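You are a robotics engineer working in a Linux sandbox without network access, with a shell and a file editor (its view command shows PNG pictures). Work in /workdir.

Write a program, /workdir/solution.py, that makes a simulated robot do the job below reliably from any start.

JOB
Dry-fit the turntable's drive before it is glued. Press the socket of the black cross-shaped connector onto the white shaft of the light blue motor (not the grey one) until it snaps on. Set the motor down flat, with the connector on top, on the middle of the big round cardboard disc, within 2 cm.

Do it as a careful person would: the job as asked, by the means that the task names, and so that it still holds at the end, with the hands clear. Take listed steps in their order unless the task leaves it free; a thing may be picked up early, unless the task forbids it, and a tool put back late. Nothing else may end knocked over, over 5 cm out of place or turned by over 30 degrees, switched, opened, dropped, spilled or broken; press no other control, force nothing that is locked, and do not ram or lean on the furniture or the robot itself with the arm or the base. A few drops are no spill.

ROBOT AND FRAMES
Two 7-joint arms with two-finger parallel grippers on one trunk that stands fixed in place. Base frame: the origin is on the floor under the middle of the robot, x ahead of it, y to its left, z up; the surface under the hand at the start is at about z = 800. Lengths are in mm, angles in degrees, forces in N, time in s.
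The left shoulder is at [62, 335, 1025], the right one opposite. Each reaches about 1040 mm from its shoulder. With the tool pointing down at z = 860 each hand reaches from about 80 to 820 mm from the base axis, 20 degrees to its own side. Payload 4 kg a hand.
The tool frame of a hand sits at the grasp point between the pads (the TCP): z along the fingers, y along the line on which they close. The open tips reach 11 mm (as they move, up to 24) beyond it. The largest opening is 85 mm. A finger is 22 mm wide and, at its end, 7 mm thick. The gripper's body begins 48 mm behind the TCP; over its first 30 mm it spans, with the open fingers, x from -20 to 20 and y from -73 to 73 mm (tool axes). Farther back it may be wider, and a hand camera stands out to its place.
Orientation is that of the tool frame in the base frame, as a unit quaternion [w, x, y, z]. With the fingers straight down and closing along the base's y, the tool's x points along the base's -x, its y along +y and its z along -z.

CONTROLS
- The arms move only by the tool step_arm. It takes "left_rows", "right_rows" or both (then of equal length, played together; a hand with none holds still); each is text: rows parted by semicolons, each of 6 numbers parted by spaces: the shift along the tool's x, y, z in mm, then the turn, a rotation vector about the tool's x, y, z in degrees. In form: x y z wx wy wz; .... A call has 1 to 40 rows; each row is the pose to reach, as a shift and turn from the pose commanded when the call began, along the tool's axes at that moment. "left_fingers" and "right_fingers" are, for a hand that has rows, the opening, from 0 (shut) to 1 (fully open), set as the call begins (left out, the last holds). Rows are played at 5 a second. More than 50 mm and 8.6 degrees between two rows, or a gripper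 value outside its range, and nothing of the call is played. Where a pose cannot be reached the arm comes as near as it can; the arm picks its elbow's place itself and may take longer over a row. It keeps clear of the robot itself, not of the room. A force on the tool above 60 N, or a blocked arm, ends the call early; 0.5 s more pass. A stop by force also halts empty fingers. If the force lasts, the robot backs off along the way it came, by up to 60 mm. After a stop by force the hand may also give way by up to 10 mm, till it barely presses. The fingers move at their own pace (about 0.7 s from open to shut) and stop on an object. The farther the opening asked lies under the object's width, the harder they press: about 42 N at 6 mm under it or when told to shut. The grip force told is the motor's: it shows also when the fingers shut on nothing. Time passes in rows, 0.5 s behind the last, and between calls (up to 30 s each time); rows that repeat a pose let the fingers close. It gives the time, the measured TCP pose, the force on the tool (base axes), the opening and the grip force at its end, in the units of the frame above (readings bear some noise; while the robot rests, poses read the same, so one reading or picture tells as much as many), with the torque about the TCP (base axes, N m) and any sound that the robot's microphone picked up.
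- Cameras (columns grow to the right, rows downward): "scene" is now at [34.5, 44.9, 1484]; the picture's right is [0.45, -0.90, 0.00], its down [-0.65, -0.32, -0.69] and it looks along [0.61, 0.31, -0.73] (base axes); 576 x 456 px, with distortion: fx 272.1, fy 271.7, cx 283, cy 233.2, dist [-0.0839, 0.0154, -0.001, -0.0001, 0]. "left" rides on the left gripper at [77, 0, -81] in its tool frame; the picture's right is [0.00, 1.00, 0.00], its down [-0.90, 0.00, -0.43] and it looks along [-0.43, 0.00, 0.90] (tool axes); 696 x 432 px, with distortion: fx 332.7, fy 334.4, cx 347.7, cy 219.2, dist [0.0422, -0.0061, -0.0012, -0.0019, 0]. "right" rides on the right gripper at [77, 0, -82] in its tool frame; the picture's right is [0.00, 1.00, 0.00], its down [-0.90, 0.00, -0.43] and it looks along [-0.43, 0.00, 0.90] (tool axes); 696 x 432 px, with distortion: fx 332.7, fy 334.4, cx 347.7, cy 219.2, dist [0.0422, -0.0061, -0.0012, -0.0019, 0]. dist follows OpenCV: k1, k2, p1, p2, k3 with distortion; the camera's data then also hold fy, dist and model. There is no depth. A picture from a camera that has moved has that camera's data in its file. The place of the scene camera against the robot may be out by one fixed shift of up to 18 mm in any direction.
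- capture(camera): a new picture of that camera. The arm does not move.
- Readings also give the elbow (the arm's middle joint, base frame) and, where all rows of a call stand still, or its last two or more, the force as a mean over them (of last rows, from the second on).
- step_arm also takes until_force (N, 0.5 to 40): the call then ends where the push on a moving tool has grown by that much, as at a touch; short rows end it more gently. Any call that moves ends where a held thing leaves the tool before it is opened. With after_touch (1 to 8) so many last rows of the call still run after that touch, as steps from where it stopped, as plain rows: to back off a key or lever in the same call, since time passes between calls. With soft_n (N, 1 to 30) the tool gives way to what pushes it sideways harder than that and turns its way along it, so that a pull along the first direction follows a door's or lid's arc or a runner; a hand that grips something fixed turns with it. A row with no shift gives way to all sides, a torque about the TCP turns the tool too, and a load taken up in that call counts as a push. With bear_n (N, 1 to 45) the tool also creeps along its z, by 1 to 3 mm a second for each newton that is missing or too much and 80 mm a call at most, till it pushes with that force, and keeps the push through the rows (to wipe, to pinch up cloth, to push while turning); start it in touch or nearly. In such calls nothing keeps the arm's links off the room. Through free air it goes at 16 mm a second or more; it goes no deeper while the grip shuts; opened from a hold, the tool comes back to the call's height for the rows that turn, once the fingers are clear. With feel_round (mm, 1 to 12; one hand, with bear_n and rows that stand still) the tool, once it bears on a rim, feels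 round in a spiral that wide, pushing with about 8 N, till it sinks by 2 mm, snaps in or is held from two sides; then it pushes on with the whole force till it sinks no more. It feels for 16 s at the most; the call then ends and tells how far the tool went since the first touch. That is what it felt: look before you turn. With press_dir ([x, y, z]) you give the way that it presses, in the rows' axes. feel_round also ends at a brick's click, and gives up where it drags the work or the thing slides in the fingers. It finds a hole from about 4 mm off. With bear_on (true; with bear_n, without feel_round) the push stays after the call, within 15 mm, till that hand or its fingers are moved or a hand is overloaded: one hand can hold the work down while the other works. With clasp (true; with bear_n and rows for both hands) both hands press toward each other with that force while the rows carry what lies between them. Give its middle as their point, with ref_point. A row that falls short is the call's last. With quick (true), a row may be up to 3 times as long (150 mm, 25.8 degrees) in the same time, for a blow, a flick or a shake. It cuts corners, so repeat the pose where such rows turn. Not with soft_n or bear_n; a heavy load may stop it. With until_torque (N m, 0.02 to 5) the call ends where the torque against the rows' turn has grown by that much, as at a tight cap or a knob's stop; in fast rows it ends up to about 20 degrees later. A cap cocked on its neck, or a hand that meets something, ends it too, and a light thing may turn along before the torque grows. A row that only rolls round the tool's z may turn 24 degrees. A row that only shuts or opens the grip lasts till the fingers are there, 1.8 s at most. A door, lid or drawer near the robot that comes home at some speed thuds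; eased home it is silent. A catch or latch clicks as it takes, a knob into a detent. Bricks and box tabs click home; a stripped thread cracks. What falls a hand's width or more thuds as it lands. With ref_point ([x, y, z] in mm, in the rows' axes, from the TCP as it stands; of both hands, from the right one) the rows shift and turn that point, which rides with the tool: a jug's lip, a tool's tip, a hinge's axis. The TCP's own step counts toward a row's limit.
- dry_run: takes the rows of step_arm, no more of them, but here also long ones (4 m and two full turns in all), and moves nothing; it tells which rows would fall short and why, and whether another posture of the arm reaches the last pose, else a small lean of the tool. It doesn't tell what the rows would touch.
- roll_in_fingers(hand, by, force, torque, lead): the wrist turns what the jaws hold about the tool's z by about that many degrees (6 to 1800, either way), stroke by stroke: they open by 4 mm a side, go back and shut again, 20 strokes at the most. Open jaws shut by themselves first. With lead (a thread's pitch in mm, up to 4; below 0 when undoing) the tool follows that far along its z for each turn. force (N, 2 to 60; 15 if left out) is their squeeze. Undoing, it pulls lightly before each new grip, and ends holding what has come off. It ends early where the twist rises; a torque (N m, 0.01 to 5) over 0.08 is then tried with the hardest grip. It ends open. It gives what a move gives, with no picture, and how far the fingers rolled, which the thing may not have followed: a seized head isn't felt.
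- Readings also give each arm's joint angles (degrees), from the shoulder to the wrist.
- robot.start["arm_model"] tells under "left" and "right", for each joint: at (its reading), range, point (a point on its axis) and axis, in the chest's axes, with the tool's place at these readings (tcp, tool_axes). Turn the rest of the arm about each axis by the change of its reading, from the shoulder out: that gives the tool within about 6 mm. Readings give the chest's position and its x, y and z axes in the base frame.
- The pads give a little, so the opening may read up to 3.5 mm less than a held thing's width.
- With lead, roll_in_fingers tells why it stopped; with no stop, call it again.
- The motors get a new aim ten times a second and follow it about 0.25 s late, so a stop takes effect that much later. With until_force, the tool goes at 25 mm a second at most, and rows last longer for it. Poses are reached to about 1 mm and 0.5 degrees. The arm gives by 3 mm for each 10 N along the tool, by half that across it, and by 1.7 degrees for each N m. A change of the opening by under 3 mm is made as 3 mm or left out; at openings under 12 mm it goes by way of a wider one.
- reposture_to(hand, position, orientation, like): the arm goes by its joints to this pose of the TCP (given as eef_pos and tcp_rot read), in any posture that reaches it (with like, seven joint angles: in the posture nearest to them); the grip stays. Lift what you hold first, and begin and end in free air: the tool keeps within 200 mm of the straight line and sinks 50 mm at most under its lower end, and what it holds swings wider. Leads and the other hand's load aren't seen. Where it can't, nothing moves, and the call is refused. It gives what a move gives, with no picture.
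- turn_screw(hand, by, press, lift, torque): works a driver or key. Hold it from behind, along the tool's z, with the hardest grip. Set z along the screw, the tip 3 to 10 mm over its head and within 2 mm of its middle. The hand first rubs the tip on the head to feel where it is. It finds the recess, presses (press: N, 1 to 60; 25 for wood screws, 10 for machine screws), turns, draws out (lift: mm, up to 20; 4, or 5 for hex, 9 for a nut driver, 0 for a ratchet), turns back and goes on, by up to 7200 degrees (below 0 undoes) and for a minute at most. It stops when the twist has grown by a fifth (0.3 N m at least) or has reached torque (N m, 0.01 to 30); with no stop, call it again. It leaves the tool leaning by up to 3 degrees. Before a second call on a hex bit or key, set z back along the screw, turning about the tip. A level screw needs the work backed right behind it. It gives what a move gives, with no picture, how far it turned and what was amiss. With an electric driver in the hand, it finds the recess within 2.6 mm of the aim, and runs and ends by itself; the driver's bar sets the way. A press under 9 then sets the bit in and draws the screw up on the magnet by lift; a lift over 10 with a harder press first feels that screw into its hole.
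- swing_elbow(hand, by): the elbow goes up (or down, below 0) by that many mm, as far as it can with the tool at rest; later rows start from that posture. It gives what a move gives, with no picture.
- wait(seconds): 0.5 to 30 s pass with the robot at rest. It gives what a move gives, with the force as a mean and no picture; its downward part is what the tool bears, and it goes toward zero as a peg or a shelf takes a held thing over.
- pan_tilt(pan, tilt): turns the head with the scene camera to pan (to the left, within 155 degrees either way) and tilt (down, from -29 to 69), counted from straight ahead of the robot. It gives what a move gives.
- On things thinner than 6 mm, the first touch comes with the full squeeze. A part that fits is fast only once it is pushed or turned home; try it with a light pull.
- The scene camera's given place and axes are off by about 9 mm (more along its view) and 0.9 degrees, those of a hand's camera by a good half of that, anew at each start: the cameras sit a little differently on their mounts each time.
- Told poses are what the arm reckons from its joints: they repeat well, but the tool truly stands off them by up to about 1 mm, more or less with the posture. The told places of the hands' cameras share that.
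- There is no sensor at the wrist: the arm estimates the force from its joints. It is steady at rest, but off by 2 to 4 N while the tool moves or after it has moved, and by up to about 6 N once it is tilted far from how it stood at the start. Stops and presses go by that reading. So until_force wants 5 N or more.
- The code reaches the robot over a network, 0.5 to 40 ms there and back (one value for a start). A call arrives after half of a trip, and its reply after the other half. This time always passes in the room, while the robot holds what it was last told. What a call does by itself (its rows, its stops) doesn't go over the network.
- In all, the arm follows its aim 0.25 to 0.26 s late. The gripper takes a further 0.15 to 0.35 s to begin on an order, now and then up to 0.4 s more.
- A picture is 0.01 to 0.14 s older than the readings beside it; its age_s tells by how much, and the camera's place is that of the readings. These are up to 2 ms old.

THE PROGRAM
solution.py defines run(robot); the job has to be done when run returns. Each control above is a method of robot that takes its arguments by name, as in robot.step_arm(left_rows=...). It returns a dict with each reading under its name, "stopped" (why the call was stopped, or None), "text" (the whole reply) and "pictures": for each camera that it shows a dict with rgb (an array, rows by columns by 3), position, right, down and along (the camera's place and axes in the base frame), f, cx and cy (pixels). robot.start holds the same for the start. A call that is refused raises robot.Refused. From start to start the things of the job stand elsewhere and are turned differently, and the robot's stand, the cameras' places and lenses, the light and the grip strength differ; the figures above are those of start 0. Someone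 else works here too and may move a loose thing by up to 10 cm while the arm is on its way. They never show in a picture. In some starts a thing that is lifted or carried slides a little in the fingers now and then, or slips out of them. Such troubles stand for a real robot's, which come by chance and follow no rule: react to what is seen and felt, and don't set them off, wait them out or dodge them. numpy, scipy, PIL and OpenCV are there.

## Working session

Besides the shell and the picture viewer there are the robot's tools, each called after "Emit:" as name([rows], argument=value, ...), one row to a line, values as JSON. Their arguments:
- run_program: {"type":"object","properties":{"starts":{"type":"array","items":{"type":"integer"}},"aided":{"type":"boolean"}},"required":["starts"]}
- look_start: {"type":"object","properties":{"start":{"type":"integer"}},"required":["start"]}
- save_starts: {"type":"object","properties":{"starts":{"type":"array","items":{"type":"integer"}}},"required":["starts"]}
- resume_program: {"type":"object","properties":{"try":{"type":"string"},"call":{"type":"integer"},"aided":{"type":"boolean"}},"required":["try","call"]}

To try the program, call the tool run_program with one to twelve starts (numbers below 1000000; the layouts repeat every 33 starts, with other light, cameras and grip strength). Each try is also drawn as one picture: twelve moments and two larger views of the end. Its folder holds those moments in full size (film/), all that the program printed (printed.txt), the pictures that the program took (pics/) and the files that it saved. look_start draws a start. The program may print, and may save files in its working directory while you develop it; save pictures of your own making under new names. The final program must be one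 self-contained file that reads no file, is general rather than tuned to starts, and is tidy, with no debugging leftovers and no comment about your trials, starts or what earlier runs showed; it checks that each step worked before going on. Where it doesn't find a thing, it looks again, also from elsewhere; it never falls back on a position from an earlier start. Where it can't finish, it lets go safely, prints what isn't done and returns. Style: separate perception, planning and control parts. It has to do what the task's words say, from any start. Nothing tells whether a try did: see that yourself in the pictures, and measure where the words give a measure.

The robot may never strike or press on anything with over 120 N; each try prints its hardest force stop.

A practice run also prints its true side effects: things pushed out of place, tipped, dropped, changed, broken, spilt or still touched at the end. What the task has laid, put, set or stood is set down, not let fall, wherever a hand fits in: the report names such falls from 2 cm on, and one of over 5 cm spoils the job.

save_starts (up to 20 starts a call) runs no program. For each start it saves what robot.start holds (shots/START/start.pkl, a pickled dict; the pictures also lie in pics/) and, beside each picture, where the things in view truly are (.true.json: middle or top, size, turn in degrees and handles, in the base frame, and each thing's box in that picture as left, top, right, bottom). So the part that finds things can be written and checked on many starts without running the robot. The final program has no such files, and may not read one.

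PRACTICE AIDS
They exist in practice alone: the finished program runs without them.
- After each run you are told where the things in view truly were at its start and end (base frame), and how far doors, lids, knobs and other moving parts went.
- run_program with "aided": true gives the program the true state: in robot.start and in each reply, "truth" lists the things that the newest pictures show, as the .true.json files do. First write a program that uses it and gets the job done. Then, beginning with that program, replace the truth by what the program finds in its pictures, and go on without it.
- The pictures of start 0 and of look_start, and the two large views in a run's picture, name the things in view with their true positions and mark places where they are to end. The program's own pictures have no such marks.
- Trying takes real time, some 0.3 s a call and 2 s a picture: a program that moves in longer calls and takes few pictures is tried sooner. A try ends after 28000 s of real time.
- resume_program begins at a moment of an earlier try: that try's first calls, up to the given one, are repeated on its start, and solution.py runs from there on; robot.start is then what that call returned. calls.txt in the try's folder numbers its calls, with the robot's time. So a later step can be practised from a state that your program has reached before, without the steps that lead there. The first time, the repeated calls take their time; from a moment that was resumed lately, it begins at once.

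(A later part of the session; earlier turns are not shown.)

```bash
cd /workdir && cat src/a_geometry.py src/b_models.py src/c_perception.py
```

```text
"""Press the cross connector onto the blue motor and set the motor on the disc.

Parts: geometry, models, perception, planning, control and the job itself.
Lengths are in mm, angles in degrees and forces in N, in the base frame.
"""
from contextlib import suppress
from copy import copy
from dataclasses import dataclass
from itertools import cycle, product

import cv2
import numpy as np
from scipy.optimize import least_squares
from scipy.spatial.transform import Rotation

# =============================================================================
# Geometry
# =============================================================================

UP = np.array([0.0, 0.0, 1.0])


def wrap(angle):
    return (angle + 180.0) % 360.0 - 180.0


def direction(angle):
    """Level unit vector with the given azimuth."""
    return np.array([np.cos(np.radians(angle)), np.sin(np.radians(angle)), 0.0])


def azimuth(vector):
    return float(np.degrees(np.arctan2(vector[1], vector[0])))


def turn(vector):
    return Rotation.from_rotvec(vector, degrees=True).as_matrix()


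def at_height(point, z):
    return np.array([point[0], point[1], z], float)


def level_distance(a, b):
    return float(np.hypot(a[0] - b[0], a[1] - b[1]))


def arc(radius, start, end, centre=(0.0, 0.0)):
    angles = np.radians(np.linspace(start, end, int(abs(end - start) / 10) + 2))
    return np.c_[np.cos(angles), np.sin(angles)] * radius + centre


def box(xs, ys, zs):
    return np.array([(x, y, z) for x in xs for y in ys for z in zs], float)


@dataclass
class Pose:
    """A rigid frame: the columns of `axes` are its axes."""
    origin: np.ndarray
    axes: np.ndarray

    @staticmethod
    def level(origin, yaw):
        return Pose(np.array(origin, float), turn(UP * yaw))

    def __call__(self, points):
        return np.asarray(points, float) @ self.axes.T + self.origin

    def __matmul__(self, other):
        return Pose(self(other.origin), self.axes @ other.axes)

    def inverse(self):
        return Pose(-self.origin @ self.axes, self.axes.T)

    def nudged(self, change):
        """Shifted by change[:3] and turned on the spot by change[3:]."""
        return Pose(self.origin + change[:3], turn(change[3:6]) @ self.axes)

    def turned(self, *yaws):
        """Copies turned about the frame's own z axis."""
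        return [self @ Pose.level((0, 0, 0), yaw) for yaw in yaws]

    @property
    def yaw(self):
        return azimuth(self.axes[:, 0])

    @property
    def tilt(self):
        return float(np.degrees(np.arccos(np.clip(self.axes[2, 2], -1, 1))))


# =============================================================================
# Models of the parts and of the gripper
# =============================================================================
# A part's frame lies in its foot, with z up. The flats of the D-shaped shaft
# and of the socket both face +x, so the two fit when their yaws are equal.

TABLE_Z = 800.0
DISC_RADIUS = 165.0
DISC_TOP = TABLE_Z + 4.0

MOTOR_RADIUS = 24.8
MOTOR_HEIGHT = 20.0
TERMINAL_WIDTH = 27.2
SHAFT_TOP = np.array([-14.0, 0.0, 36.0])
SEAT = np.array([-14.0, 0.0, 26.0])
CROSS_HEIGHT = 13.4
CROSS_RADIUS = 41.0
HUB_RADIUS = 8.0
FINGER_WIDTH = 22.0


@dataclass(eq=False)
class Shape:
    """The top face of a part, and edge points with normals that leave it."""
    name: str
    outline: np.ndarray
    points: np.ndarray
    normals: np.ndarray
    walls: np.ndarray

    @staticmethod
    def build(name, top, outline, edges):
        """Edges are (counter-clockwise path, height, depth of the wall under it)."""
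        points, normals, walls = [], [], []
        for path, z, wall in edges:
            path = np.array(path, float)
            run = np.r_[0, np.cumsum(np.linalg.norm(np.diff(path, axis=0), axis=1))]
            marks = np.linspace(0, run[-1], int(run[-1] / 1.5) + 2)
            ends = np.c_[np.interp(marks, run, path[:, 0]), np.interp(marks, run, path[:, 1])]
            for a, b in zip(ends, ends[1:]):
                points.append(at_height((a + b) / 2, z))
                normals.append(direction(azimuth(b - a) - 90))
                walls.append(wall)
        outline = np.array([at_height(corner, top) for corner in outline])
        return Shape(name, outline, np.array(points), np.array(normals), np.array(walls))

    @property
    def top(self):
        return self.outline[0, 2]


def motor_shape():
    def mirrored(path):
        return np.array(path, float)[::-1] * (1, -1)

    ear = [(7.2, 24.0), (5.6, 30.0), (4.3, 32.2), (2.5, 33.1),
           (-2.5, 33.1), (-4.3, 32.2), (-5.6, 30.0), (-7.2, 24.0)]
    block = [(39.5, 11.8), (29.5, 11.8), (29.5, 13.6)]
    half = np.vstack([block, arc(24, 35, 72), ear, arc(24, 108, 180)])
    edges = [(ear, MOTOR_HEIGHT, 0.8),
             (arc(23.7, 54, 69), MOTOR_HEIGHT, 0),
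             (arc(23.7, 111, 126), MOTOR_HEIGHT, 0),
             (arc(23.7, 148, 180), MOTOR_HEIGHT, 0),
             ([(39.5, 0.0), (39.5, 2.0)], 19.0, 15),
             ([(39.5, 9.0), (39.5, 11.0)], 19.0, 15),
             ([(38.5, 11.8), (31.0, 11.8)], 19.0, 15),
             ([(29.0, 13.6), (22.0, 13.6)], MOTOR_HEIGHT, 18),
             (arc(6.0, 180, 0, SEAT[:2]), MOTOR_HEIGHT + 0.4, 0)]
    edges += [(mirrored(path), z, wall) for path, z, wall in edges]
    return Shape.build("motor", MOTOR_HEIGHT, np.vstack([half, mirrored(half)]), edges)


def cross_shape():
    arms = [
        [(8.9, -3.6), (14.8, -2.9), (19.8, -3.6), (36.1, -3.5),
         (36, 3.5), (24.8, 3.4), (19.8, 4.1), (9.6, 4.8)],
        [(2.5, 11.4), (2.9, 20.7), (2.3, 26.7), (1, 35), (-2.4, 38.7),
         (-5.5, 34.2), (-5.9, 31.7), (-4.9, 23.7), (-5.4, 15.7), (-5.4, 8.9)],
        [(-9.2, 4.9), (-20.2, 4.2), (-30.2, 4), (-37.2, 4.6), (-40.8, 3.7),
         (-40.8, -2), (-37.2, -3.2), (-23.2, -3.8), (-10.7, -3.5)],
        [(-5.8, -9.7), (-3.4, -11), (-1.5, -20.3), (-1.6, -31.3), (-0.5, -37.7),
         (7, -37), (5.6, -28.3), (5.6, -19.3), (6, -8.8)]]
    edges = [(arm, CROSS_HEIGHT, 1.3) for arm in arms]
    return Shape.build("connector", CROSS_HEIGHT, np.vstack(arms), edges)


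MOTOR = motor_shape()
CROSS = cross_shape()


def tip_length(opening):
    """How far the fingertips reach beyond the TCP at this opening."""
    return float(np.interp(opening, [0, 30, 50, 70, 85], [24.0, 23.5, 21.5, 17.0, 11.0]))


def finger_boxes(opening):
    """Boxes in the tool frame that enclose the fingers, with a margin."""
    tip, inner = tip_length(opening), opening / 2
    boxes = []
    for side in (-1, 1):
        boxes.append(box((-13, 13), (side * (inner - 2), side * (inner + 10)), (tip - 40, tip + 2)))
        boxes.append(box((-10, 10), (side * inner, side * (inner + 18)), (tip - 45, tip - 5)))
        boxes.append(box((-18, 18), (side * (inner - 2), side * 75), (-60, tip - 38)))
    return boxes


# =============================================================================
# Perception
# =============================================================================

LOOSE = np.array([15, 15, 8, 1.5, 1.5, 15.0])
RESTING = np.array([15, 15, 0.7, 0.5, 0.5, 15.0])
FLAT = np.array([15, 15, 0.05, 0.05, 0.05, 15.0])
ON_SHAFT = np.array([15, 15, 4, 2, 2, 15.0])
IN_FINGERS = np.array([3, 3, 3, 5, 5, 5.0])
LEVEL_IN_FINGERS = np.array([3, 3, 3, 0.05, 0.05, 5.0])
MOUNT_SPREAD = np.array([4, 4, 6, 0.5, 0.5, 0.5])
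WIDE_SEARCH = (5.0, 3.0, 1.5, 1.0)
NARROW_SEARCH = (2.0, 1.5, 1.0)
LEAST_BLUE = 0.07


def sample(image, pixels, outside=0.0):
    pixels = np.clip(pixels, -1e4, 1e4).astype(np.float32)
    return cv2.remap(image, pixels[..., 0], pixels[..., 1], cv2.INTER_LINEAR,
                     borderValue=(outside,) * 3)


def plane_grid(centre, half, step):
    """Points of a level square; rows run along y and columns along x."""
    marks = np.arange(-round(half / step), round(half / step) + 1) * step
    x, y = np.meshgrid(marks, marks)
    return np.dstack([x, y, np.zeros_like(x)]) + centre


def is_card(colours):
    red, green, blue = np.moveaxis(colours, -1, 0)
    return (red > 0.76 * green) & (red > 1.05 * blue) & (green > 1.08 * blue)


def is_bench(colours):
    return colours[..., 0] < 0.72 * colours[..., 1]


class View:
    """A picture with its camera; `mount` corrects the camera's told pose."""

    def __init__(self, picture, mount=np.zeros(6)):
        self.rgb = np.asarray(picture["rgb"], np.float32)
        axes = np.stack([picture["right"], picture["down"], picture["along"]], axis=1)
        self.told = Pose(np.array(picture["position"], float), axes)
        self.focal = np.array([picture["f"], picture.get("fy", picture["f"])])
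        self.middle = np.array([picture["cx"], picture["cy"]])
        self.distortion = np.array(picture.get("dist", np.zeros(5)), float)
        self.clear = np.ones(self.rgb.shape[:2], np.float32)
        self.remount(mount)

    def remount(self, mount):
        self.camera = self.told @ Pose(mount[:3], turn(mount[3:]))

    def project(self, points):
        local = (np.asarray(points, float) - self.camera.origin) @ self.camera.axes
        depth = np.maximum(local[..., 2], 1.0)
        x, y = np.clip(local[..., 0] / depth, -2, 2), np.clip(local[..., 1] / depth, -2, 2)
        k1, k2, p1, p2, k3 = self.distortion
        r2 = np.minimum(x * x + y * y, 3.0)
        gain = 1 + r2 * (k1 + r2 * (k2 + r2 * k3))
        u = x * gain + 2 * p1 * x * y + p2 * (r2 + 2 * x * x)
        v = y * gain + 2 * p2 * x * y + p1 * (r2 + 2 * y * y)
        return np.stack([u, v], axis=-1) * self.focal + self.middle

    def pixels_per_mm(self, point):
        return self.focal[0] / np.linalg.norm(point - self.camera.origin)

    def hide(self, corners, margin=0):
        """Mark what lies behind a convex body as not to be seen."""
        hull = cv2.convexHull(np.round(self.project(corners)).astype(np.int32))
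        cv2.fillConvexPoly(self.clear, hull, 0.0)
        cv2.polylines(self.clear, [hull], True, 0.0, 2 * margin + 1)

    def without_cross(self, cross):
        """A copy in which what lies behind the connector is not to be seen."""
        view = copy(self)
        view.clear = self.clear.copy()
        for corner, following in zip(CROSS.outline, np.roll(CROSS.outline, 1, axis=0)):
            view.hide(cross([corner, following, UP * CROSS_HEIGHT]), 1)
        view.hide(cross([HUB_RADIUS * direction(a) + z * UP
                         for a in range(0, 360, 30) for z in (-5, CROSS_HEIGHT)]), 1)
        return view

    def sees(self, points):
        pixels = self.project(points)
        seen = sample(self.clear, pixels if pixels.ndim == 3 else pixels[None]) > 0.99
        return seen.reshape(pixels.shape[:-1])

    def colours(self, points):
        """The colours at those of the points that are in sight."""
        points = points.reshape(-1, 3)
        return sample(self.rgb, self.project(points)[None])[0][self.sees(points)]

    def tint(self, centre, half):
        """Per pixel: 1 for the colours of the surfaces round `centre`, 0 for any grey."""
        colours = self.colours(plane_grid(centre, half, half / 20))
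        smooth = cv2.GaussianBlur(self.rgb, (0, 0), 0.7)
        light = smooth.mean(axis=2) + 3
        excess = np.full(light.shape, -1e3)
        # Black in warm light has the hue of cardboard, so cardboard must also be light.
        for kind, deepest_shade in ((is_bench(colours), 0.01), (is_card(colours), 0.45)):
            if kind.sum() > 0.1 * len(kind):
                lights = colours[kind].mean(axis=1, keepdims=True) + 1
                hue = np.median(colours[kind] / lights, axis=0)
                hue -= hue.mean()
                lit = np.minimum(light / (deepest_shade * np.median(lights)), 1) ** 2
                excess = np.maximum(excess, lit * (smooth @ hue) / max(hue @ hue, 1e-3))
        return (excess / light).astype(np.float32)


@dataclass
class Sighting:
    """A shape fitted in one view, with the edge points that were matched.

    `rider` is the pose of the connector if that was seen on a motor's shaft.
    """
    pose: Pose
    quality: float
    seen: float
    view: View
    points: np.ndarray
    pixels: np.ndarray
    normals: np.ndarray
    rider: Pose = None

    def misfit(self, pose):
        return np.sum((self.view.project(pose(self.points)) - self.pixels) * self.normals, axis=1)


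def nearest_edges(view, tint, pixels, normals, span, black, glossy):
    """How far along each normal grey turns to colour, and whether it does.

    A `black` part also ends where it gets lighter and, at edges that are
    `glossy` and may bear a highlight, where it gets darker.
    """
    def change(values):
        return np.roll(values, -3, axis=1) - np.roll(values, 3, axis=1)

    offsets = np.arange(-np.ceil(span) - 3, np.ceil(span) + 3.1, 0.5)
    lines = pixels[:, None] + offsets[:, None] * normals[:, None]
    colour, light = sample(tint, lines), sample(view.rgb, lines).mean(axis=2)
    colouring = np.maximum(change(np.clip(colour, 0.0, 0.75)), 0)
    shading = 0.5 * change(np.log(light + 15)) * black
    shading = np.where(glossy[:, None] & (np.roll(colour, 3, axis=1) < 0.35), shading, np.maximum(shading, 0))
    strength = colouring + abs(shading)
    best = np.argmax(strength * np.where(abs(offsets) <= span, 1 - 0.5 * (offsets / span) ** 2, 0), 1)

    rows = np.arange(len(pixels))
    step = shading[rows, best, None]
    signal = np.where(abs(step) > colouring[rows, best, None], np.sign(step) * light, (colour - 0.3) * light)
    near = np.clip(best[:, None] + np.arange(-4, 5), 0, len(offsets) - 1)
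    slope = np.maximum(np.gradient(signal, axis=1)[rows[:, None], near], 1e-3) ** 2
    return np.sum(slope * offsets[near], axis=1) / slope.sum(axis=1), strength[rows, best] > 0.12


def match_edges(view, tint, shape, pose, reach):
    """Find the picture's edge within `reach` mm of each visible edge point."""
    facing = np.sum((pose.inverse()(view.camera.origin) - shape.points) * shape.normals, axis=1) > 0
    points = shape.points - np.outer(shape.walls * facing, UP)
    usable = ~(facing & (shape.walls > 3))
    visible = usable & view.sees(pose(points))
    for side in (-1.5, 1.5):
        visible &= view.sees(pose(points + side * shape.normals))
    points, outward = points[visible], shape.normals[visible]
    if len(points) < 12:
        return Sighting(pose, 0.0, 0.0, view, points[:0], np.zeros((0, 2)), np.zeros((0, 2)))

    pixels = view.project(pose(points))
    along = view.project(pose(points + np.cross(UP, outward))) - pixels
    normals = along[:, ::-1] * (1, -1) / (np.linalg.norm(along, axis=1, keepdims=True) + 1e-9)
    out = view.project(pose(points + outward)) - pixels
    normals *= np.sign(np.sum(normals * out, axis=1, keepdims=True))

    scale = view.pixels_per_mm(pose.origin)
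    span = max(reach * scale, 2.0)
    shift, found = nearest_edges(view, tint, pixels, normals, span, shape is CROSS, ~facing[visible])
    quality = np.mean(found & (abs(shift) < max(1.0, 0.45 * scale)))
    pixels = pixels + shift[:, None] * normals
    return Sighting(pose, float(quality), visible.sum() / usable.sum(), view,
                    points[found], pixels[found], normals[found])


def softened(misfit, scale):
    """Residuals whose squares grow only slowly for outliers."""
    return np.sign(misfit) * scale * np.sqrt(np.log1p((misfit / scale) ** 2))


def fit_shape(view, tint, shape, guess, spread, reaches=WIDE_SEARCH):
    """Draw a shape onto the picture's edges; `spread` is the guess's uncertainty."""
    change = np.zeros(6)
    for reach in reaches:
        match = match_edges(view, tint, shape, guess.nudged(change), reach)
        if len(match.points) < 12:
            break
        change = least_squares(
            lambda c: np.r_[softened(match.misfit(guess.nudged(c)), 0.7 * reach), c / spread],
            change, max_nfev=12).x
    return match_edges(view, tint, shape, guess.nudged(change), 1.0)


def propose(view, tint, shape, centre, half, count, ridden=False):
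    """The likeliest level poses of a shape within `half` of `centre`, with their scores.

    A `ridden` motor has the connector on its shaft.
    """
    step, margin = 2.0, 64
    grid = plane_grid(centre + UP * shape.top, half + margin, step)
    grey = np.clip((0.7 - sample(tint, view.project(grid))) / 0.45, 0, 1)
    grey = np.where(view.sees(grid), grey, 0.35).astype(np.float32)
    pad = round(margin / step)
    best = np.full(np.array(grey.shape) - 2 * pad, -1.0, np.float32)
    yaws = np.zeros_like(best)
    ray = centre - view.camera.origin
    outlines = [shape.outline] + [CROSS.outline + SEAT] * ridden
    for yaw in range(0, 90, 6) if shape is CROSS else range(0, 360, 10):
        face = np.zeros((2 * pad + 1,) * 2, np.float32)
        for outline in outlines:
            corners = Pose.level(ray / ray[2] * (shape.top - outline[0, 2]), yaw)(outline)
            cv2.fillPoly(face, [np.round((corners[:, :2] / step + pad) * 16).astype(np.int32)], 1.0, shift=4)
        rim = cv2.dilate(face, cv2.getStructuringElement(cv2.MORPH_ELLIPSE, (11, 11))) - face
        score = cv2.matchTemplate(grey, face / face.sum() - rim / rim.sum(), cv2.TM_CCORR)
        yaws[score > best] = yaw
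        best = np.maximum(best, score)
    proposals = []
    for _ in range(count):
        _, score, _, (column, row) = cv2.minMaxLoc(best)
        if score < 0.25:
            break
        place = at_height(grid[row + pad, column + pad], centre[2])
        proposals.append((score, Pose.level(place, yaws[row, column])))
        cv2.circle(best, (column, row), round(35 / step), -1.0, -1)
    return proposals


def best_fit(view, tint, shape, guesses, spread, searches=(WIDE_SEARCH,)):
    fits = [fit_shape(view, tint, shape, guess, spread, reaches) for guess in guesses for reaches in searches]
    return max(fits, key=lambda fit: fit.quality)


def fit_rider(view, tint, motors):
    """The pose of a connector that is seen on the shaft of one of these motor poses, or None."""
    seats = [motor @ Pose.level(SEAT + 3 * UP, yaw) for motor in motors for yaw in (0, -14, 14)]
    rider = best_fit(view, tint, CROSS, seats, ON_SHAFT)
    return rider.pose if rider.quality > 0.45 else None


def fit_motor(view, tint, guess, spread):
    """Fit a motor, whether or not the connector is on its shaft."""
    bare = best_fit(view, tint, MOTOR, guess.turned(0, -12, 12, 180), spread)
    rider = fit_rider(view, tint, [guess, *bare.pose.turned(0, 180)])
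    if rider is None:
        return bare
    guesses = [Pose(at_height(pose(-SEAT), guess.origin[2]), pose.axes) for pose in rider.turned(0, -12, 12)]
    guesses += [Pose(rider(-SEAT), rider.axes), bare.pose]
    motor = best_fit(view.without_cross(rider), tint, MOTOR, guesses, spread, (WIDE_SEARCH, NARROW_SEARCH))
    motor.rider = rider
    return motor if level_distance(rider.origin, motor.pose(SEAT)) < 9 else bare


def find_shape(view, shape, centre, half, spread):
    """The best fit of a shape that stands within `half` of `centre`, or None."""
    tint = view.tint(centre, max(half, 90))
    proposals = propose(view, tint, shape, centre, half, 3)
    if shape is MOTOR:
        proposals += propose(view, tint, shape, centre, half, 2, ridden=True)
    for _, guess in sorted(proposals, key=lambda entry: -entry[0]):
        tint = view.tint(guess.origin, 70)
        if shape is MOTOR:
            fit = fit_motor(view, tint, guess, spread)
        else:
            fit = best_fit(view, tint, shape, guess.turned(0, 90, 180, 270), spread)
        if fit.quality > 0.62 and fit.seen > (0.25 if fit.rider else 0.6):
            return fit
    return None


def fit_held(view, shape, expected, spread=IN_FINGERS):
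    """Fit a part that hangs in the fingers."""
    tint = view.tint(at_height(expected.origin, TABLE_Z), 90)
    return best_fit(view, tint, shape, [expected], spread, (WIDE_SEARCH, NARROW_SEARCH))


def level_cross(view, cross):
    """Refit a held connector as level: it was gripped so, and one view tells its tilt poorly."""
    guess = Pose.level(cross(UP * CROSS_HEIGHT) - UP * CROSS_HEIGHT, cross.yaw)
    return fit_held(view, CROSS, guess, LEVEL_IN_FINGERS).pose


def has_sagged(view, shape, expected, usual_quality):
    """Whether a held part hangs clearly lower than expected, or no longer matches at all."""
    sighting = fit_held(view, shape, expected)
    drop = np.max(expected(shape.outline)[:, 2] - sighting.pose(shape.outline)[:, 2])
    return drop > 8 or sighting.quality < 0.5 * usual_quality


def resting_pose(sighting):
    """The part's pose, set level on the bench or on a sheet of cardboard that lies under it."""
    place = sighting.pose.origin
    colours = sighting.view.colours(np.array([place + 50 * direction(a) for a in range(0, 360, 5)]))
    on_card = is_card(colours).sum() > is_bench(colours).sum()
    return Pose.level(at_height(place, DISC_TOP if on_card else TABLE_Z), sighting.pose.yaw)


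def solve_mount(sightings):
    """The camera's mounting error, from views of one part at rest.

    Returns it with the part's pose and the worst view's median misfit in pixels.
    """
    def misfits(values):
        for sighting in sightings:
            sighting.view.remount(values[:6])
        return [sighting.misfit(guess.nudged(values[6:])) for sighting in sightings]

    guess = resting_pose(sightings[-1])
    spread = np.r_[MOUNT_SPREAD, RESTING]
    values = np.zeros(12)
    for scale in (10.0, 0.7):
        values = least_squares(
            lambda v: np.r_[softened(np.concatenate(misfits(v)), scale), 3 * v / spread], values).x
    worst = max(np.median(abs(misfit)) for misfit in misfits(values))
    return values[:6], guess.nudged(values[6:]), worst


def blueness(view, motor):
    """How much bluer a motor's casing is than its bare metal lid (0: grey)."""
    toward = azimuth(motor.inverse()(view.camera.origin))
    sides = [a for a in range(0, 360, 5)
             if abs(wrap(a - toward)) < 70 and abs(wrap(a)) > 42 and abs(abs(wrap(a)) - 90) > 22]
    wall = [MOTOR_RADIUS * direction(a) + z * UP for a in sides for z in (9, 12, 15, 18)]
    tabs = [23.7 * direction(a + b) + MOTOR_HEIGHT * UP
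            for a in (45, 135, 225, 315) for b in range(-4, 5)]
    casing = view.colours(motor(wall + tabs))
    lid = view.colours(motor(plane_grid(np.array([4, 0, MOTOR_HEIGHT]), 10, 2)))
    if not len(casing) or not len(lid):
        return 0.0
    red, green, blue = (np.log(casing + 5) - np.log(np.median(lid, axis=0) + 5)).T
    return float(np.percentile(np.minimum(blue - red, 3 * (blue - green)), 75))


def is_blue_motor(sighting):
    """The connector hides most of the casing, but is only ever put on the blue motor."""
    return sighting.rider is not None or blueness(sighting.view, sighting.pose) > LEAST_BLUE


def spot_candidates(view, shape, centre, half):
    """Places in a distant view that look like the part, the best first."""
    tint = view.tint(centre, 300)
    if shape is CROSS:
        # From afar the thin arms lose their colour, but they stay dark.
        light = view.rgb.max(axis=2)
        around = cv2.medianBlur(light.astype(np.uint8), 31) + np.float32(1)
        tint = tint * np.clip(light / around, 0, 1.5) ** 2 + np.maximum(light / around - 1, 0)
    rated = propose(view, tint, shape, centre, half, 8)
    if shape is MOTOR:
        rated = [(score + np.clip(blueness(view, pose), 0, 0.15) - 0.25, pose) for score, pose in rated]
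    rated.sort(key=lambda entry: -entry[0])
    return [pose.origin for rating, pose in rated[:2] if rating > 0.4]


def find_discs(view, centre, half):
    """The middles of the tops of all big round pieces of cardboard."""
    step = 2.0
    grid = plane_grid(at_height(centre, DISC_TOP), half + DISC_RADIUS + 20, step)
    colours = cv2.blur(sample(view.rgb, view.project(grid)), (3, 3))
    seen = cv2.erode(view.sees(grid).astype(np.uint8), np.ones((5, 5))) > 0
    bench = cv2.dilate((seen & is_bench(colours)).astype(np.uint8), np.ones((9, 9))) > 0
    card = (seen & is_card(colours)).astype(np.uint8)
    card = cv2.morphologyEx(card, cv2.MORPH_OPEN, np.ones((3, 3)))
    contours, _ = cv2.findContours(card, cv2.RETR_LIST, cv2.CHAIN_APPROX_NONE)
    middles = []
    for contour in sorted(contours, key=cv2.contourArea, reverse=True)[:4]:
        columns, rows = contour[:, 0].T
        rim = grid[rows, columns, :2][bench[rows, columns]]
        if len(rim) < 100 or cv2.contourArea(contour) * step ** 2 < DISC_RADIUS ** 2:
            continue
        circle = np.r_[grid[rows, columns, :2].mean(axis=0), DISC_RADIUS]
        for scale in (30.0, 8.0, 3.0):
            circle = least_squares(
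                lambda c: np.r_[softened(np.linalg.norm(rim - c[:2], axis=1) - c[2], scale),
                                3 * (c[2] - DISC_RADIUS)], circle).x
        spokes = rim - circle[:2]
        on_circle = spokes[abs(np.linalg.norm(spokes, axis=1) - circle[2]) < 6]
        covered = len({azimuth(spoke) // 10 for spoke in on_circle}) / 36
        if covered > 0.5 and abs(circle[2] - DISC_RADIUS) < 12:
            middles.append(at_height(circle, DISC_TOP))
    return middles


def edge_distance(view, place):
    """How far a place lies inside the part of the bench that is in sight."""
    grid = plane_grid(at_height(place, TABLE_Z), 250, 5.0)
    bench = view.sees(grid) & is_bench(sample(cv2.blur(view.rgb, (5, 5)), view.project(grid)))
    bench = cv2.morphologyEx(bench.astype(np.uint8), cv2.MORPH_OPEN, np.ones((3, 3))) > 0
    if not bench.any():
        return np.inf
    hull = cv2.convexHull(grid[bench][:, :2].astype(np.float32))
    return cv2.pointPolygonTest(hull, (float(place[0]), float(place[1])), True)


def clutter(view, centre, half):
    """Points of the bench's plane where something other than bare bench is seen."""
    grid = plane_grid(centre, half, 10.0)
    taken = ~is_bench(sample(cv2.blur(view.rgb, (3, 3)), view.project(grid)))
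    return grid[cv2.morphologyEx(taken.astype(np.uint8), cv2.MORPH_OPEN, np.ones((2, 2))) > 0]
```

```bash
cd /workdir && cat src/d_planning.py src/e_control.py
```

```text
# =============================================================================
# Planning
# =============================================================================

SHOULDERS = {"left": np.array([62.0, 335.0, 1025.0]), "right": np.array([62.0, -335.0, 1025.0])}
WRIST = np.array([0.0, 0.0, -310.0])
WRIST_REACH = (290.0, 716.0)
EASY_STRETCH = 660.0
TRUNK_ROOM = 240.0
FINGERS_DOWN = np.diag([1.0, -1.0, -1.0])
CAMERA_PLACE = np.array([77.0, 0.0, -82.0])
CAMERA_ALONG = np.array([-0.43, 0.0, 0.90])

CROSS_GRIP_HEIGHT = 26.0
HOVER = 46.0
WANTED_ROOM = 115.0
LEAST_ROOM = 55.0


def tool_pose(point, heading, lean=0.0):
    """Fingers down, the camera toward `heading`; the tips swing that way by `lean`."""
    return Pose(np.array(point, float), turn(UP * heading) @ turn([0, -lean, 0]) @ FINGERS_DOWN)


def heading_of(tool):
    return azimuth(tool.axes[:, 1]) + 90.0


def outward(side, point):
    """The azimuth of a point from the shoulder: the middle of the wrist's range."""
    return azimuth(point - SHOULDERS[side])


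def twist_of(side, tool):
    return wrap(heading_of(tool) - outward(side, tool.origin))


def raised(pose, by):
    return Pose(pose.origin + UP * by, pose.axes)


def stretch_of(side, tool):
    return float(np.linalg.norm(tool(WRIST) - SHOULDERS[side]))


def reachable(side, *tools):
    return all(WRIST_REACH[0] < stretch_of(side, tool) < WRIST_REACH[1]
               and np.linalg.norm(tool(WRIST)[:2]) > TRUNK_ROOM
               and abs(twist_of(side, tool)) < np.interp(180 - tool.tilt, [10, 30], [150, 60])
               for tool in tools)


def park_pose(side):
    point = np.array([400.0, np.copysign(500.0, SHOULDERS[side][1]), 1050.0])
    return tool_pose(point, outward(side, point))


def viewing_pose(side, target, distance, twist=0.0):
    """The most upright pose whose camera looks at `target`, or None."""
    for lean in range(0, 61, 10):
        axes = tool_pose(target, outward(side, target) + twist, lean).axes
        tool = Pose(target - axes @ (CAMERA_PLACE + distance * CAMERA_ALONG), axes)
        tool = raised(tool, max(0.0, TABLE_Z + 75 - tool.origin[2]))
        if reachable(side, tool):
            return tool
    return None


@dataclass
class Plan:
    """A hand, its grip (the tool's pose in the part's frame) and where the part goes."""
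    side: str
    grip: Pose
    goal: Pose

    def effort(self, start):
        """How awkward it is to carry the part from `start`; infinite if out of reach."""
        ends = [start @ self.grip, self.goal @ self.grip]
        if not reachable(self.side, *ends, *(raised(end, HOVER) for end in ends)):
            return np.inf
        first, last = (twist_of(self.side, end) for end in ends)
        strain = max(0.0, *(stretch_of(self.side, end) - EASY_STRETCH for end in ends))
        return (max(abs(first), abs(last)) + 0.3 * abs(last - first)
                + 4 * (180 - self.grip.tilt) + 2 * strain)


def easiest(plans, start):
    best = min(plans, key=lambda plan: plan.effort(start))
    return best if np.isfinite(best.effort(start)) else None


def motor_grip(heading, lean):
    """The pads on the sides of the terminal block, their corners clear of casing and bench."""
    sine, cosine = np.sin(np.radians(lean)), np.cos(np.radians(lean))
    tip, half = tip_length(TERMINAL_WIDTH), FINGER_WIDTH / 2
    return tool_pose((21.5 + tip * sine + half * cosine, 0, 3 + tip * cosine + half * sine), heading, lean)


def plan_press(cross, motor):
    """Bring the socket onto the shaft's top, holding each finger between two arms."""
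    return easiest([Plan(side, tool_pose(UP * CROSS_GRIP_HEIGHT, heading), motor @ Pose.level(SHAFT_TOP, 0))
                    for side in SHOULDERS for heading in (47, -43, 137, -133)], cross)


def sighting_pose(motor, grip):
    """The pose from which the camera sees the motor beside the connector in the fingers."""
    heading = heading_of(motor @ grip)
    return tool_pose(motor([8, 0, CROSS_GRIP_HEIGHT + SHAFT_TOP[2] + 8]) - 40 * direction(heading), heading)


def approach_to_shaft(tool, motor, grip):
    """Poses that carry the connector close over the bench and lift it short of the motor."""
    goal = sighting_pose(motor, grip)
    span = min(level_distance(tool.origin, motor.origin), 2 * CROSS_RADIUS + 25)
    near = motor.origin + span * direction(azimuth(tool.origin - motor.origin))
    return [Pose(at_height(near, z), tool.axes) for z in (tool.origin[2], goal.origin[2])]


def plan_fingertip_press(motor):
    """Shut fingertips on top of the seated connector."""
    point = SEAT + UP * (CROSS_HEIGHT + tip_length(0))
    return easiest([Plan(side, tool_pose(point, heading), motor)
                    for side in SHOULDERS for heading in range(0, 360, 30)], motor)


def plan_delivery(motor, disc):
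    """Bring the motor to the disc's middle, which only a leaning hand reaches."""
    return easiest([Plan(side, motor_grip(180, lean), Pose.level(disc, outward(side, disc) + 180 + twist))
                    for side in SHOULDERS for lean in range(0, 61, 5) for twist in (0, -20, 20)], motor)


def plan_shift(motor, cross, disc, obstacles):
    """Bring the motor to a free spot from which the remaining steps are in reach."""
    rated = []
    for shoulder, span, bearing in product(SHOULDERS.values(), range(450, 661, 30), range(-75, 76, 3)):
        spot = at_height(shoulder + span * direction(bearing), TABLE_Z)
        room = np.min(np.linalg.norm(obstacles - spot, axis=1), initial=WANTED_ROOM)
        if cross:
            way = np.linspace(motor.origin, spot, 12)[2:]
            room = min(room, np.linalg.norm(way - cross.origin, axis=1).min() - CROSS_RADIUS)
        if room > LEAST_ROOM:
            rated.append((level_distance(spot, motor.origin) - 8 * room, spot, bearing))
    for _, spot, bearing in sorted(rated, key=lambda entry: entry[0]):
        goal = Pose.level(spot, bearing + 180)
        grips = [motor_grip(0, 0)] + [motor_grip(180, lean) for lean in (0, 20, 40)]
        plan = easiest([Plan(side, grip, goal) for side in SHOULDERS for grip in grips], motor)
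        if plan and (cross is None or plan_press(cross, goal)) and plan_delivery(goal, disc):
            return plan
    return None


# =============================================================================
# Control
# =============================================================================

FULL_OPENING = 85.0
GRIP_OPENING = 51.0
TOUCH_FORCE = 7.0
CLEAR_Z = TABLE_Z + 85.0
LEAST_HELD_WIDTH = 20.0
PARK_JOINTS = np.array([-26.0, 10.0, 0.0, 95.0, 0.0, 75.0, 0.0])


class Setback(Exception):
    """A step did not work; the job lets go, looks again and retries."""


class Overload(Setback):
    """The robot stopped because the force on a tool reached its limit."""


class Body:
    """The robot, with its latest readings and the sounds it has heard."""

    def __init__(self, robot):
        self.robot = robot
        self.reading = robot.start
        self.sounds = []
        self.hands = {side: Hand(self, side) for side in SHOULDERS}
        self.at_work = set(self.hands)

    def call(self, control, **arguments):
        try:
            self.reading = getattr(self.robot, control)(**arguments)
        except self.robot.Refused as refusal:
            raise Setback(f"{control} was refused: {refusal}") from refusal
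        if self.reading.get("heard"):
            self.sounds.append(str(self.reading["heard"]))
        return self.reading

    def heard(self, word):
        return any(word in sound for sound in self.sounds)

    def picture(self, camera):
        return self.robot.capture(camera=camera)["pictures"][camera]

    def park(self, but=None):
        for side in sorted(self.at_work - {but}):
            self.hands[side].park()
            self.at_work.remove(side)

    def use(self, side):
        """Give one hand the bench to itself."""
        self.park(but=side)
        self.at_work.add(side)
        return self.hands[side]

    def overview(self, pan, tilt):
        self.park()
        self.call("pan_tilt", pan=pan, tilt=tilt)
        self.call("wait", seconds=0.5)
        return View(self.picture("scene"))


class Hand:
    """One arm with its gripper and camera.

    `aim` is the commanded pose, `mount` the camera's measured mounting error
    and `picked_at` the pose in which the hand took what it now holds.
    """

    def __init__(self, body, side):
        self.body = body
        self.side = side
        self.aim = self.pose
        self.mount = None
        self.picked_at = None

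    def read(self, name):
        return self.body.reading[f"{self.side}_{name}"]

    @property
    def pose(self):
        w, x, y, z = self.read("tcp_rot")
        return Pose(np.array(self.read("eef_pos"), float), Rotation.from_quat([x, y, z, w]).as_matrix())

    @property
    def opening(self):
        return float(self.read("opening"))

    @property
    def upward_force(self):
        return float(self.read("force")[2])

    def look(self):
        known = self.mount is not None
        view = View(self.body.picture(self.side), self.mount if known else np.zeros(6))
        for corners in finger_boxes(self.opening):
            view.hide(self.pose(corners), 1 if known else 18)
        return view

    def play(self, poses, opening=None, **options):
        """Play poses as rows; tell whether a touch that was asked for ended them."""
        rows = []
        for pose in poses:
            relative = self.aim.inverse() @ pose
            row = np.r_[relative.origin, Rotation.from_matrix(relative.axes).as_rotvec(degrees=True)]
            rows.append(" ".join(f"{value:.3f}" for value in row))
        arguments = {f"{self.side}_rows": "; ".join(rows), **options}
        if opening is not None:
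            arguments[f"{self.side}_fingers"] = opening / FULL_OPENING
        reply = self.body.call("step_arm", **arguments)
        stopped = reply["stopped"]
        self.aim = self.pose if stopped or "out of reach" in reply["text"] else poses[-1]
        if stopped and "left the tool" in stopped:
            self.picked_at = None
            raise Setback(f"the {self.side} hand lost what it held")
        if stopped and "passed its limit" in stopped:
            raise Overload(f"the {self.side} hand met something hard")
        if stopped and "as much as was asked" not in stopped:
            raise Setback(f"the {self.side} hand was stopped: {stopped}")
        return bool(stopped)

    def path_to(self, goal, step):
        """A straight path that turns the wrist through the middle of its range."""
        roll = self.read("joint angles")[6] * (1 if self.side == "right" else -1)
        first = outward(self.side, self.aim.origin) + roll
        first += wrap(heading_of(self.aim) - first)
        swing = outward(self.side, goal.origin) + twist_of(self.side, goal) - first
        rest = Rotation.from_matrix(self.aim.axes.T @ turn(-UP * swing) @ goal.axes)
        rest = rest.as_rotvec(degrees=True)
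        shift = goal.origin - self.aim.origin
        count = int(max(np.linalg.norm(shift) / step, (abs(swing) + np.linalg.norm(rest)) / 8)) + 1
        return [Pose(self.aim.origin + shift * u, turn(UP * swing * u) @ self.aim.axes @ turn(rest * u))
                for u in np.arange(1, count + 1) / count]

    def follow(self, poses, opening=None, **options):
        return any(self.play(poses[start:start + 40], opening, **options)
                   for start in range(0, len(poses), 40))

    def move(self, goal, opening=None, step=40.0):
        """Move through free air and make sure that the hand arrived with its load."""
        self.follow(self.path_to(goal, step) + [goal], opening)
        if np.linalg.norm(self.pose.origin - goal.origin) > 8:
            raise Setback(f"the {self.side} hand did not arrive")
        if self.picked_at and self.opening < LEAST_HELD_WIDTH:
            raise Setback(f"the {self.side} hand lost what it held")
        slant = Rotation.from_matrix(self.pose.axes @ self.aim.axes.T).as_rotvec(degrees=True)
        self.aim = self.aim.nudged(0.3 * np.r_[self.pose.origin - self.aim.origin, slant])

    def park(self):
        """Go aside, and there bring joints that have strayed back to mid-range."""
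        pose = park_pose(self.side)
        self.follow(self.path_to(pose, 40.0), FULL_OPENING)
        if np.max(abs(self.read("joint angles") - PARK_JOINTS)) > 50:
            quaternion = np.roll(Rotation.from_matrix(pose.axes).as_quat(), 1)
            with suppress(Setback):
                self.body.call("reposture_to", hand=self.side, position=pose.origin.tolist(),
                               orientation=quaternion.tolist(), like=PARK_JOINTS.tolist())
            self.aim = self.pose

    def feel_toward(self, goal):
        """Move slowly until something is touched; tell whether that happened."""
        return self.follow(self.path_to(goal, 4.0), until_force=TOUCH_FORCE)

    def push_down(self, force, floor, step):
        """Go down step by step to a snap, the floor or the force; tell if it was the force."""
        for _ in range(round(70 / step)):
            if self.upward_force > force or self.body.heard("snap") or self.pose.origin[2] < floor:
                break
            try:
                self.play([raised(self.aim, -step)])
            except Overload:
                return True
        return self.upward_force > force

    def wiggle(self, radius=2.5, twist=3.0):
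        """Circle and twist a little without giving up the push."""
        self.play([self.aim.nudged(np.r_[radius * direction(phase), twist * direction(phase / 2)[1] * UP])
                   for phase in range(0, 721, 45)] + [self.aim])

    def ease_off(self):
        """Take the push away without lifting what is under the tool."""
        self.play(self.path_to(raised(self.aim, self.pose.origin[2] - self.aim.origin[2] - 1.0), 6.0))

    def grip(self, pose, widest):
        """Go down to a pose and shut the fingers on something of a likely width."""
        if self.feel_toward(pose):
            if self.pose.origin[2] > pose.origin[2] + 7:
                raise Setback("the fingers met something on the way down")
            self.move(raised(self.aim, 2))
        self.play([self.aim], 0.0)
        if not LEAST_HELD_WIDTH < self.opening < widest:
            raise Setback(f"the grip is wrong: the fingers are {self.opening:.0f} mm apart")
        self.picked_at = pose

    def set_down(self):
        """Lower the load until it rests on something, and let go."""
        if not self.feel_toward(Pose(at_height(self.aim.origin, TABLE_Z + 10), self.aim.axes)):
            raise Setback("nothing was there to set the load on")
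        self.let_go()

    def let_go(self):
        self.picked_at = None
        self.play([self.aim], GRIP_OPENING)
        self.rise()

    def rise(self, height=CLEAR_Z):
        self.move(raised(self.aim, max(0.0, height - self.aim.origin[2])), step=15.0)

    def recover(self):
        """Put a load back where it was taken, open the fingers and get clear."""
        if self.picked_at and self.opening > LEAST_HELD_WIDTH:
            with suppress(Setback):
                above = raised(self.picked_at, HOVER - 2)
                self.rise(above.origin[2])
                self.move(above, step=20.0)
            with suppress(Setback):
                if self.picked_at:
                    self.set_down()
        self.let_go()
```

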